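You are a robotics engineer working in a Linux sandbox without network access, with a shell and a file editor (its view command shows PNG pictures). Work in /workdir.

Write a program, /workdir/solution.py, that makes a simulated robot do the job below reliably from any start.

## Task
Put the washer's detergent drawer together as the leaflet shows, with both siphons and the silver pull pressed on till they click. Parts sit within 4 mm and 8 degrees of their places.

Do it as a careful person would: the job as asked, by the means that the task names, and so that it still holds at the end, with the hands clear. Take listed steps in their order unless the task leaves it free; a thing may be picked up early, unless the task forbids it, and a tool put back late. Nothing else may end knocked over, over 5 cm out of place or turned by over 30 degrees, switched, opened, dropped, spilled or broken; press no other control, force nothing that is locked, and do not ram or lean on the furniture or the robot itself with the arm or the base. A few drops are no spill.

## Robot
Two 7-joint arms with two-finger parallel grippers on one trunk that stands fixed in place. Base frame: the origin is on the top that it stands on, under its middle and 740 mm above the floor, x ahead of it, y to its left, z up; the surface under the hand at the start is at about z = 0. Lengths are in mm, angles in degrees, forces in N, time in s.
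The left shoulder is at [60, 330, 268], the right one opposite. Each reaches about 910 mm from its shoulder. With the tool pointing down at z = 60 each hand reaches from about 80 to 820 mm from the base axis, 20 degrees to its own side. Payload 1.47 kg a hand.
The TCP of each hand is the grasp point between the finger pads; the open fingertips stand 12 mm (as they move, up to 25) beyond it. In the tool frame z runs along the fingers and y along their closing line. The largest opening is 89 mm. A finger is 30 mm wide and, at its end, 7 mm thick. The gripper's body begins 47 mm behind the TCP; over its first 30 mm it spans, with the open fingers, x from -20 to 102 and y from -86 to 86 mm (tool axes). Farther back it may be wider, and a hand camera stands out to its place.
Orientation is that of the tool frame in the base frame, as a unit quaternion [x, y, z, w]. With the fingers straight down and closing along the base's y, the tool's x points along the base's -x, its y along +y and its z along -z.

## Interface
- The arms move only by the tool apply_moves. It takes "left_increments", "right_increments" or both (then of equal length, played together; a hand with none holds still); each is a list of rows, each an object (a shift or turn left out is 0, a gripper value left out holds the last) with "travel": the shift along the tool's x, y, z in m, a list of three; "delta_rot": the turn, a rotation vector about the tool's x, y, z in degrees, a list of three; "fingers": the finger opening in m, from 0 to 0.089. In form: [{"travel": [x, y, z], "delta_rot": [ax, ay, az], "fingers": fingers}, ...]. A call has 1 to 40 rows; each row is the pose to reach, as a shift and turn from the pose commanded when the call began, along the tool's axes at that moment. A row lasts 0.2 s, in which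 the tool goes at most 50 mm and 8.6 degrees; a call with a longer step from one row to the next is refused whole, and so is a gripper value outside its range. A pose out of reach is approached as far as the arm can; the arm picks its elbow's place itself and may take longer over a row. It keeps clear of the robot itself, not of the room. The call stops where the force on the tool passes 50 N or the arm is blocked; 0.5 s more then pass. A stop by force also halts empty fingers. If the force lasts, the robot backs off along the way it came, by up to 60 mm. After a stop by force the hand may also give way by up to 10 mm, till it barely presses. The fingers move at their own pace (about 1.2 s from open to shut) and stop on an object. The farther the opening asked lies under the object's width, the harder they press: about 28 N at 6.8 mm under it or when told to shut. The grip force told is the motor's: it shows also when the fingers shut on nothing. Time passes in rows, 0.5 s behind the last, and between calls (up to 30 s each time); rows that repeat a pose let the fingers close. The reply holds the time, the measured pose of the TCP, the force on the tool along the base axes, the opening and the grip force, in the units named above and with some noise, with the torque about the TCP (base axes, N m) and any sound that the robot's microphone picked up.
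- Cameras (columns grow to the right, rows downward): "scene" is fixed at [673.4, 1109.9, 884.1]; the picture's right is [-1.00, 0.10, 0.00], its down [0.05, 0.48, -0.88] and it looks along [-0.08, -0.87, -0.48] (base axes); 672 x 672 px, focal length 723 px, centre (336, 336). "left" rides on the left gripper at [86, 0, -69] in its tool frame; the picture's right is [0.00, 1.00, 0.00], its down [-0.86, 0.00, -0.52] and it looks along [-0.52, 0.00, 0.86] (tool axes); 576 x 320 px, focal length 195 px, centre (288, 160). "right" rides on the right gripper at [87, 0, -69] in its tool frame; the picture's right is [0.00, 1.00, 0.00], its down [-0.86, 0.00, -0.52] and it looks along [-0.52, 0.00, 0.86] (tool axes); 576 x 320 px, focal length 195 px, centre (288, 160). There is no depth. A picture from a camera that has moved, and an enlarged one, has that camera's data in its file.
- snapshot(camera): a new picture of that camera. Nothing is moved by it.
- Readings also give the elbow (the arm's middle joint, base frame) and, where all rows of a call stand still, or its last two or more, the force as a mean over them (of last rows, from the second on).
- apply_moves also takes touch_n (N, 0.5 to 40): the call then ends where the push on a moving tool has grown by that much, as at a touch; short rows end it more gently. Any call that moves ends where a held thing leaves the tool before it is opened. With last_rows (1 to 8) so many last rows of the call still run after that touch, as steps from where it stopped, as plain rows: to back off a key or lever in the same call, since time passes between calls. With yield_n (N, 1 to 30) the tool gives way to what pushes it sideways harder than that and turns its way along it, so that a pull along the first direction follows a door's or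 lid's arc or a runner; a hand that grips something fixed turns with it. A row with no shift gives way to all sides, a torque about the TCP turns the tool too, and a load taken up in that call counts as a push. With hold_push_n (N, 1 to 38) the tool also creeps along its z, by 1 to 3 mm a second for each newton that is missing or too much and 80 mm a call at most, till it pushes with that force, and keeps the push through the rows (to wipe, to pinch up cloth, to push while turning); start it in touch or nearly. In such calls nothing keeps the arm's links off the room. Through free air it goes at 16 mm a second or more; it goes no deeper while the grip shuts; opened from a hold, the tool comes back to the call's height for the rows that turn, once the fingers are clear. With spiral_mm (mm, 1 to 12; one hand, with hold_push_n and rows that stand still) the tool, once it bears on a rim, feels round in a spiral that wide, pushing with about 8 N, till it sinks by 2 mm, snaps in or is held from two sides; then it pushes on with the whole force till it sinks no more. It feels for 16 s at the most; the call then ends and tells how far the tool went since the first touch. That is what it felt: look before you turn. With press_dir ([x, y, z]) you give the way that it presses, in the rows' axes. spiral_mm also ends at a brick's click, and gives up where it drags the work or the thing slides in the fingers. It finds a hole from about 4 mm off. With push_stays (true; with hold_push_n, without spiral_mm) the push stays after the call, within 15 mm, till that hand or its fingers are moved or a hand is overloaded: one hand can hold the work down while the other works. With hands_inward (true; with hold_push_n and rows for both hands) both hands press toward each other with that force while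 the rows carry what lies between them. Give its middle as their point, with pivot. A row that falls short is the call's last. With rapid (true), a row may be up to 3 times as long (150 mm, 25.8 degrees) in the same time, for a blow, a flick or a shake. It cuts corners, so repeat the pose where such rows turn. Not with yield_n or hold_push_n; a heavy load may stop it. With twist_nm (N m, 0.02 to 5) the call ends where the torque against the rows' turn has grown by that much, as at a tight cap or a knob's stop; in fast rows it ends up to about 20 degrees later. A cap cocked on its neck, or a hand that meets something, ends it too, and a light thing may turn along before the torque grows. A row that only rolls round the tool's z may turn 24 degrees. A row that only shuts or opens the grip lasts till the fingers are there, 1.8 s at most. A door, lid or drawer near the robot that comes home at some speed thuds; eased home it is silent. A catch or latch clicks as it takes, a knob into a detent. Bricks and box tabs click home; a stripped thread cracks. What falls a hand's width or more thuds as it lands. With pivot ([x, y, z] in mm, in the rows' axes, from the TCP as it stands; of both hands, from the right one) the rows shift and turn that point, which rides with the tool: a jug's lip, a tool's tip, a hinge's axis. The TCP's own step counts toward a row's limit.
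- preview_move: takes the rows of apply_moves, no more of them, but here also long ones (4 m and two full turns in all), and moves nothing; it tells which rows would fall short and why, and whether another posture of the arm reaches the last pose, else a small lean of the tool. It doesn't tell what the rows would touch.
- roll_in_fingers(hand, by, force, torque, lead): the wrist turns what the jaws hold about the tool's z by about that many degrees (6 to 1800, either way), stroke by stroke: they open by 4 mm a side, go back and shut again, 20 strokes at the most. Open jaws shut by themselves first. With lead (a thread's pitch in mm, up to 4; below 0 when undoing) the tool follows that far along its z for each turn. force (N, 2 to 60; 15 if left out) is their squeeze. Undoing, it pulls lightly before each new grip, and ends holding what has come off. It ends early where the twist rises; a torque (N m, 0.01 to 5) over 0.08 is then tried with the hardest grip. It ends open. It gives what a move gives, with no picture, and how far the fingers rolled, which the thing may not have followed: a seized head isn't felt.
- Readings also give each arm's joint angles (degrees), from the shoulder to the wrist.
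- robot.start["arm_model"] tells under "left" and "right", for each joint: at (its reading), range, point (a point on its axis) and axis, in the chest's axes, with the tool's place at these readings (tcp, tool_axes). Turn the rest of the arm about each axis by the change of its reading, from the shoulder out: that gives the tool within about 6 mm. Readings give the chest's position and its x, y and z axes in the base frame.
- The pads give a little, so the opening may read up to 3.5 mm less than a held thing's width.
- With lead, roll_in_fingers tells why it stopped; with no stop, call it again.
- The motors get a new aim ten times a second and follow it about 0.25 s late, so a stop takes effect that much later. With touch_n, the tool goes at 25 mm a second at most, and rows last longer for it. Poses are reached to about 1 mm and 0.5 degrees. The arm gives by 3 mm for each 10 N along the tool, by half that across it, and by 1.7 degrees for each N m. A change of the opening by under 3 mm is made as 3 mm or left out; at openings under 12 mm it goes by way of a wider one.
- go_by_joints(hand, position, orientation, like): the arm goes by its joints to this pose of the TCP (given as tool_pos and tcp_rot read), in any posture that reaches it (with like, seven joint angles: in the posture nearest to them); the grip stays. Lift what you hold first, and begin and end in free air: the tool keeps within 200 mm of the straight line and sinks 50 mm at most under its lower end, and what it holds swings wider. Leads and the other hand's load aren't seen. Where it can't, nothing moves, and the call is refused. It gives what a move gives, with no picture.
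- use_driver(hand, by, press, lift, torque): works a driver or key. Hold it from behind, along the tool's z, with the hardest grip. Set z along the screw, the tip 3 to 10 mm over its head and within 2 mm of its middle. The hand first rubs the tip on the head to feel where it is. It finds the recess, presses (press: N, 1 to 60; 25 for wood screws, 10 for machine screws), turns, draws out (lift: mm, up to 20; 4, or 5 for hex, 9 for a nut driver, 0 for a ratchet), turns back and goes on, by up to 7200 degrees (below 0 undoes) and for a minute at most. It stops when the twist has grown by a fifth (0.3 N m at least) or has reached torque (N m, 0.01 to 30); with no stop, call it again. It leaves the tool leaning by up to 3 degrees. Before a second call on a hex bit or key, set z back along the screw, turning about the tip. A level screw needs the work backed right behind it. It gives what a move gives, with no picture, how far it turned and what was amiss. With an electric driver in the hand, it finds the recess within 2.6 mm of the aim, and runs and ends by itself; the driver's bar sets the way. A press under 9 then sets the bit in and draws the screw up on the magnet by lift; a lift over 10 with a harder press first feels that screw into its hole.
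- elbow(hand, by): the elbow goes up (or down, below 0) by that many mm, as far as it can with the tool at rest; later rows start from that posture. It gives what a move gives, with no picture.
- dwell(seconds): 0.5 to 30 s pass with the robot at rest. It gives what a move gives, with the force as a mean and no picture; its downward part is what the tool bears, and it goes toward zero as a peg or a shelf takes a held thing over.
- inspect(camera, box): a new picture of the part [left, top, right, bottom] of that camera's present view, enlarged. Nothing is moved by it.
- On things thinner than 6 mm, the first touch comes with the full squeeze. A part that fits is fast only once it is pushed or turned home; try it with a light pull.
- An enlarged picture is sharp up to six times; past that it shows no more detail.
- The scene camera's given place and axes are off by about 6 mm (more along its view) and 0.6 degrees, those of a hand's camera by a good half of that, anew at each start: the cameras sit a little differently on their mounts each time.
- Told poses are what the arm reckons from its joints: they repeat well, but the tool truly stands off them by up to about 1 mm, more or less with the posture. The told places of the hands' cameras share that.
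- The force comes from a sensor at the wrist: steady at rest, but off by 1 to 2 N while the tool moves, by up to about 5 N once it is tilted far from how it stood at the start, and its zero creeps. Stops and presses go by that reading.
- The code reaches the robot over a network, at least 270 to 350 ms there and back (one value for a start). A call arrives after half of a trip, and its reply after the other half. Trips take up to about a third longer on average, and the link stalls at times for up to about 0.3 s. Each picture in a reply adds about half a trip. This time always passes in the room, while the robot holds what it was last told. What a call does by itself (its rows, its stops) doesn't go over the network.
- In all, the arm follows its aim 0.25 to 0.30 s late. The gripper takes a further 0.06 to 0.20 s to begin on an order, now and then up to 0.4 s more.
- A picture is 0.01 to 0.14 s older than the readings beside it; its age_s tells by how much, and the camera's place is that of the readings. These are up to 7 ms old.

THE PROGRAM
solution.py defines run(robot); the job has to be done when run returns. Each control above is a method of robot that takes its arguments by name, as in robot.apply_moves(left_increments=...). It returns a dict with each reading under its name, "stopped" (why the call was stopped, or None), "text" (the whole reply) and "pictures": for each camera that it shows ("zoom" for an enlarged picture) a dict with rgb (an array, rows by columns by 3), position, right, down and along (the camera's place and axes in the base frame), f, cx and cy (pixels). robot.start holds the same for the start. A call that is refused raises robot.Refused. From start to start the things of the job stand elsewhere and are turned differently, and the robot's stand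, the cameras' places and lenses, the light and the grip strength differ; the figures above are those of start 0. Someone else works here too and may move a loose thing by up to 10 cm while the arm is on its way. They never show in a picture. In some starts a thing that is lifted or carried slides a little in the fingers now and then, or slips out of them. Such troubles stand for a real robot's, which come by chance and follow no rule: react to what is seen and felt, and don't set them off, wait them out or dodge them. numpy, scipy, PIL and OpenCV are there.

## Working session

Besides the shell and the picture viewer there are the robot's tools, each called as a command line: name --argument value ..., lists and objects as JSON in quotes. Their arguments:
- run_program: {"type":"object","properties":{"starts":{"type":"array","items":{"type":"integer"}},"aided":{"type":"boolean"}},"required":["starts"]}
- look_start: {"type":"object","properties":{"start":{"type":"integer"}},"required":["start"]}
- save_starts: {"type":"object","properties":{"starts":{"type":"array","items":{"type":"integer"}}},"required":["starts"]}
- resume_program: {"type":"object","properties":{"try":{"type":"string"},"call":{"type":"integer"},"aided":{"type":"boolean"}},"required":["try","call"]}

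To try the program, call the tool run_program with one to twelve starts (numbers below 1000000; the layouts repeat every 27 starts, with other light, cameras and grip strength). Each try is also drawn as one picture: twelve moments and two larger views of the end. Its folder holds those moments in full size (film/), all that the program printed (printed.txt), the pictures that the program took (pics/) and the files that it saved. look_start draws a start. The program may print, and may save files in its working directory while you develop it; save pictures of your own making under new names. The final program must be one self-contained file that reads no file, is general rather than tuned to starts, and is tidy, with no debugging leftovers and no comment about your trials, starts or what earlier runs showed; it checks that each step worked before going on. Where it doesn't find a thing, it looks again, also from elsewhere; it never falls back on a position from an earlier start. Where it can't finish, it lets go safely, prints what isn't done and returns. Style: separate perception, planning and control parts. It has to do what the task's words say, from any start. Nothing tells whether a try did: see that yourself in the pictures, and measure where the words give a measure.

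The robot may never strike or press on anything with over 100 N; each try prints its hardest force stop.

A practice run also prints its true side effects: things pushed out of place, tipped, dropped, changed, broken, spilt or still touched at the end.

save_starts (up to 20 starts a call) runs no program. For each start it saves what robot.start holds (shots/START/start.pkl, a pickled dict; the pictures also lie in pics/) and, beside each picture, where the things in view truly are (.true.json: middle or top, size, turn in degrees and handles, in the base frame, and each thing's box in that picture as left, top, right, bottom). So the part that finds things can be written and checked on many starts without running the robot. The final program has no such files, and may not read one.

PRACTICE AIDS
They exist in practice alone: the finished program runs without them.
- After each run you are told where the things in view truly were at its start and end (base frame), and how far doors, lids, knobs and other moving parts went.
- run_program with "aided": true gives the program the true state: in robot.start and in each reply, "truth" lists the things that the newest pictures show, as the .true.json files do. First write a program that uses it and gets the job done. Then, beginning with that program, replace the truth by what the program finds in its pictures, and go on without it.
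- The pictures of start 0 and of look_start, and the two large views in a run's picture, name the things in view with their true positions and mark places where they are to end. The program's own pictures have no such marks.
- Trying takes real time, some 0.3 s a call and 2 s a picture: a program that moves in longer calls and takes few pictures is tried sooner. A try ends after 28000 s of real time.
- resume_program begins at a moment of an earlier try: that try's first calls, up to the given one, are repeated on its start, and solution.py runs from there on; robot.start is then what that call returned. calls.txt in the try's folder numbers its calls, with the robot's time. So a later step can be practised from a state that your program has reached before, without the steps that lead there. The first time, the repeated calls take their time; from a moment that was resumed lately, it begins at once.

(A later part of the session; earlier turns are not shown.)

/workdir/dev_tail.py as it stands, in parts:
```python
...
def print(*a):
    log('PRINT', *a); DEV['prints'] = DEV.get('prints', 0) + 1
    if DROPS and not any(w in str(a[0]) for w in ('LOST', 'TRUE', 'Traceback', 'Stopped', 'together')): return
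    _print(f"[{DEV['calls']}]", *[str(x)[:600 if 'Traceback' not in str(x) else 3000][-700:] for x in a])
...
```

View /workdir/pics/m.png

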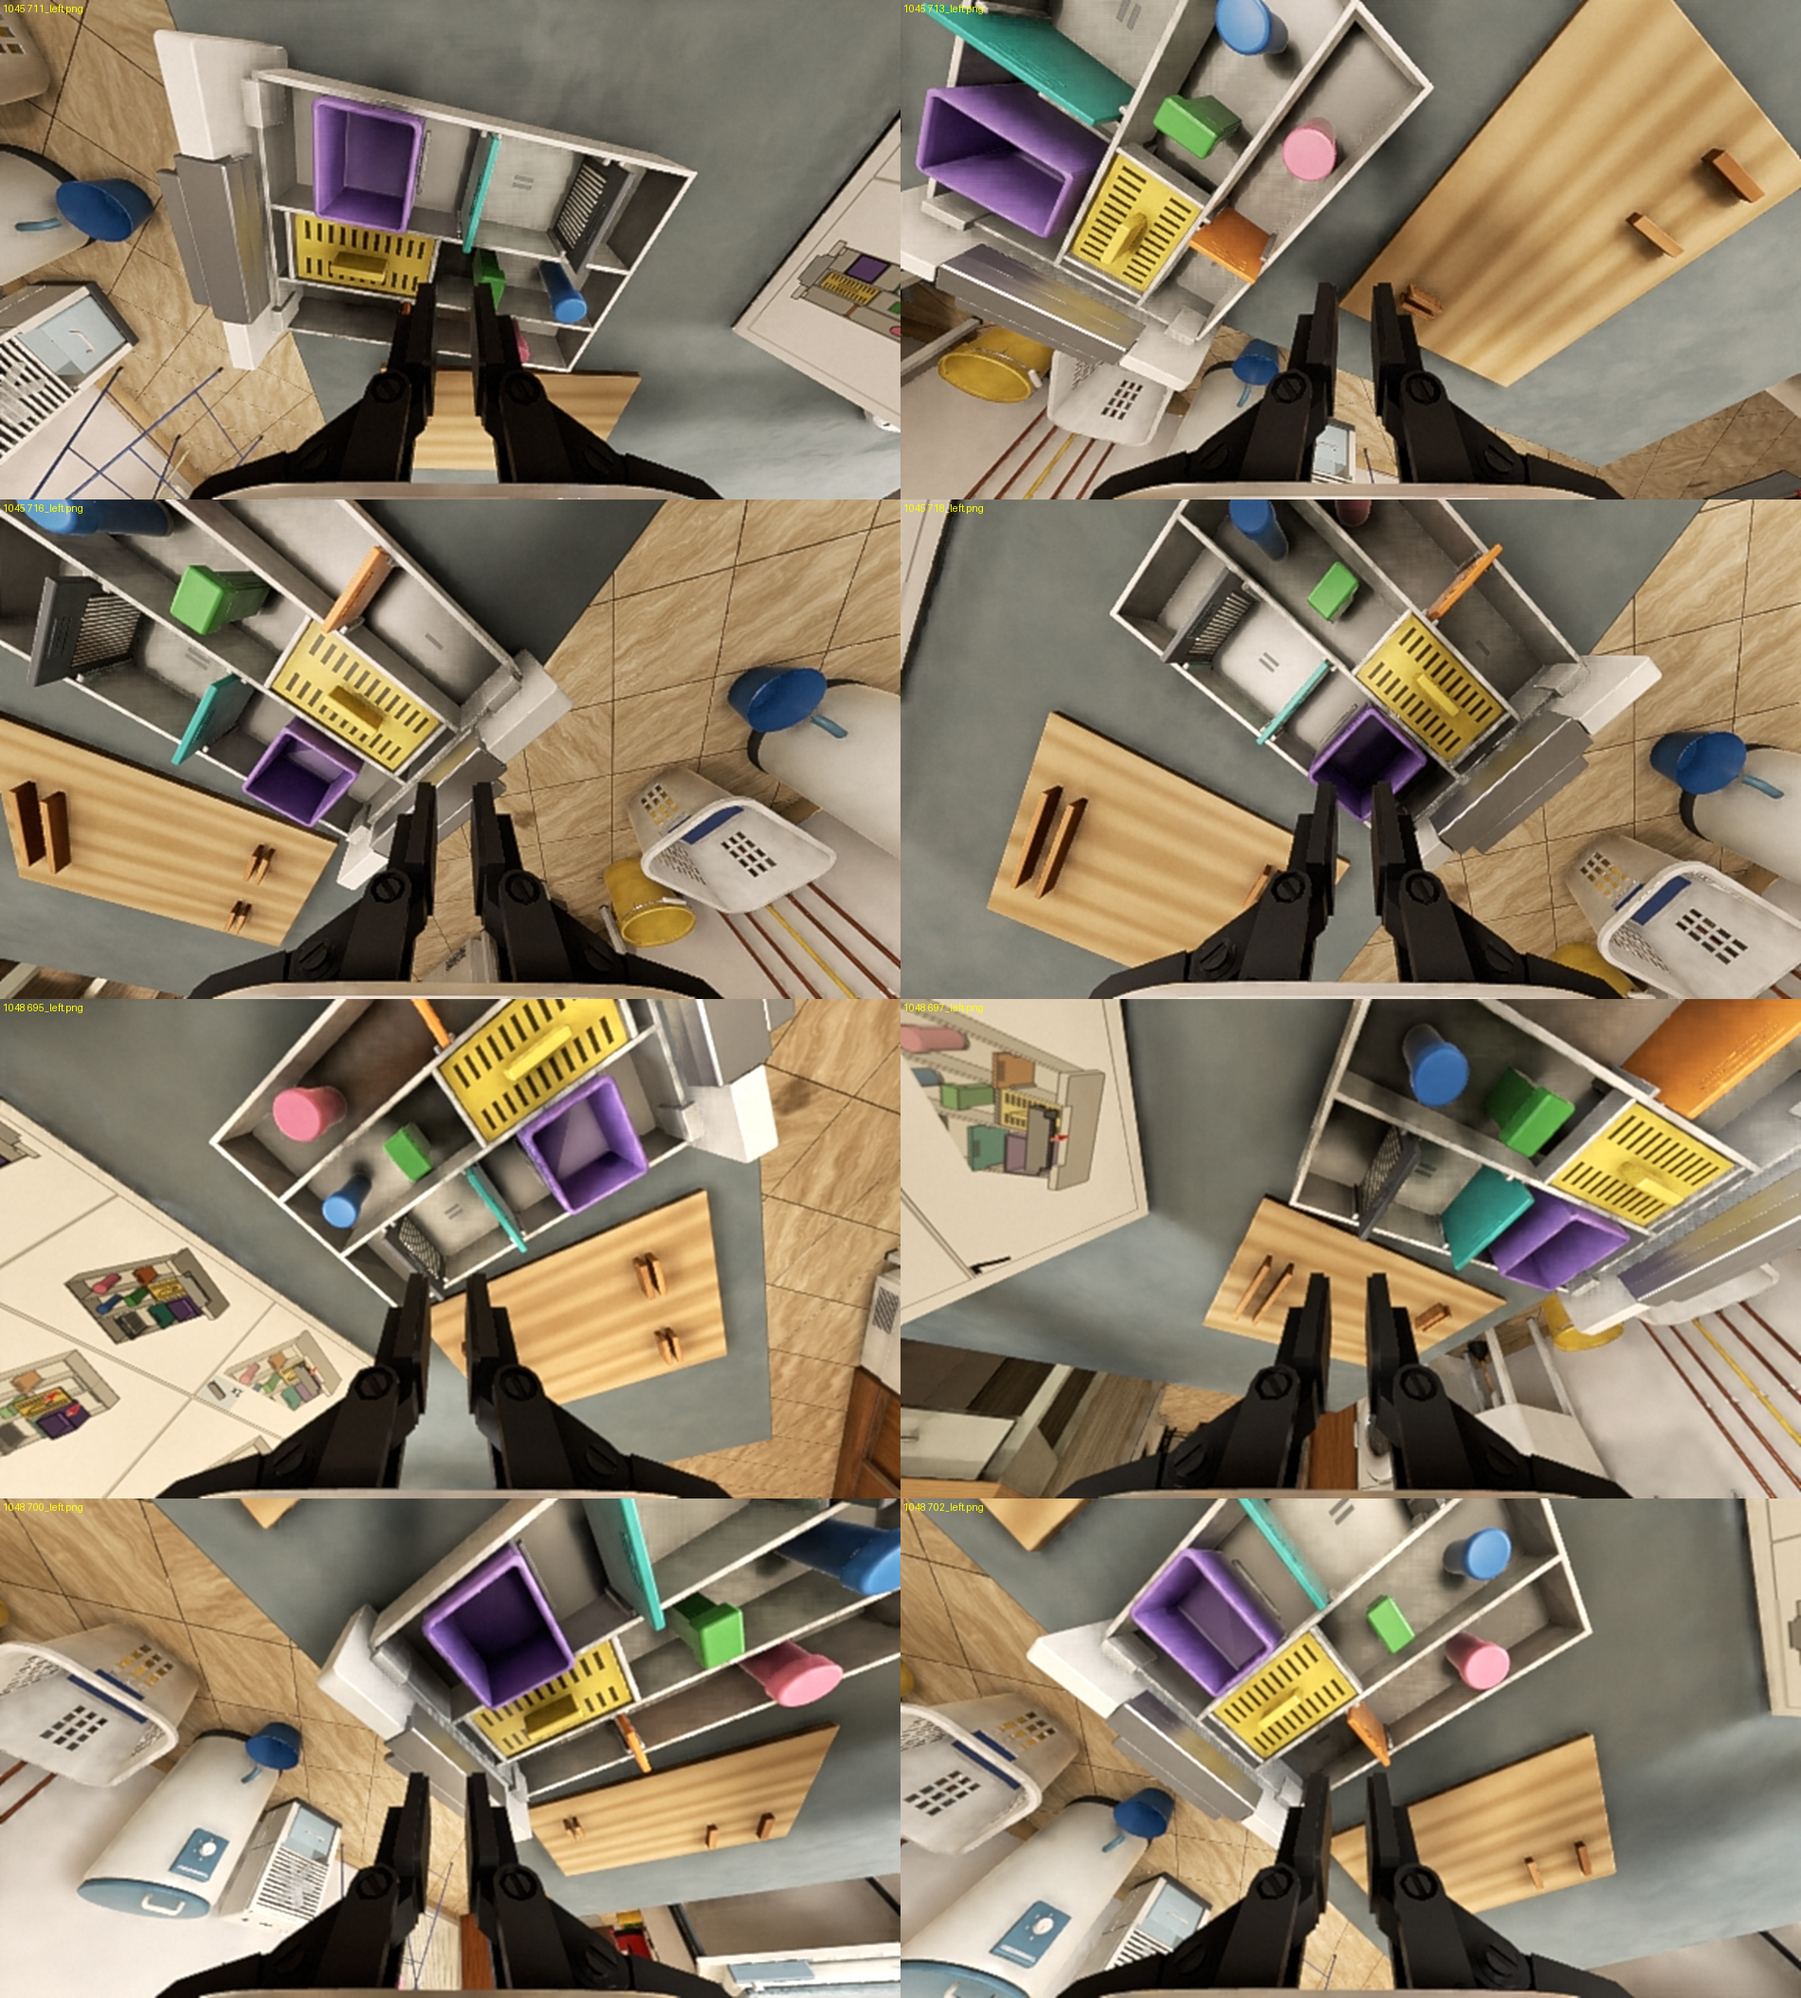

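```bash
cd /workdir && grep -nE "DEBUG|truth|# dev|\bopen\(|pickle|TODO|start [0-9]|trial|\blog\(\"" solution.py; sed -n 1,32p solution.py; python - <<'E'
import ast,re,collections
s=open('solution.py').read(); t=ast.parse(s)
words=collections.Counter(re.findall(r'[A-Za-z_]\w*',s))
names=[n.name for n in ast.walk(t) if isinstance(n,(ast.FunctionDef,ast.ClassDef))]
names+=[a.asname or a.name for n in ast.walk(t) if isinstance(n,(ast.Import,ast.ImportFrom)) for a in n.names]
names+=[x.id for n in t.body if isinstance(n,ast.Assign) for g in n.targets for x in ast.walk(g) if isinstance(x,ast.Name)]
print('unused:',[n for n in names if words[n]<2 and not n.startswith('__')])
E
cmp solution.py runs/044_start1051/solution.py && echo "identical to the tested file"
```

```text
"""Assembles the washer's detergent drawer. Lengths are in mm, angles in degrees, poses are 4 x 4 matrices."""
import collections
import contextlib
import functools
import itertools
from dataclasses import dataclass, field, replace

import cv2
import numpy as np
from scipy.spatial.transform import Rotation

cv2.setNumThreads(1)

# ======================================================================================================================
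# Geometry
# ======================================================================================================================
X, Y, Z = np.eye(3)


def unit(v):
    v = np.asarray(v, float)
    return v / np.maximum(np.linalg.norm(v, axis=-1, keepdims=True), 1e-12)


def cross(a, b):
    return a[..., [1, 2, 0]] * b[..., [2, 0, 1]] - a[..., [2, 0, 1]] * b[..., [1, 2, 0]]


def turn(axis, by=1.0):
    """Rotation matrix of the rotation vector axis * by."""
    return Rotation.from_rotvec(np.asarray(axis, float) * by, degrees=True).as_matrix()

unused: []
identical to the tested file
```

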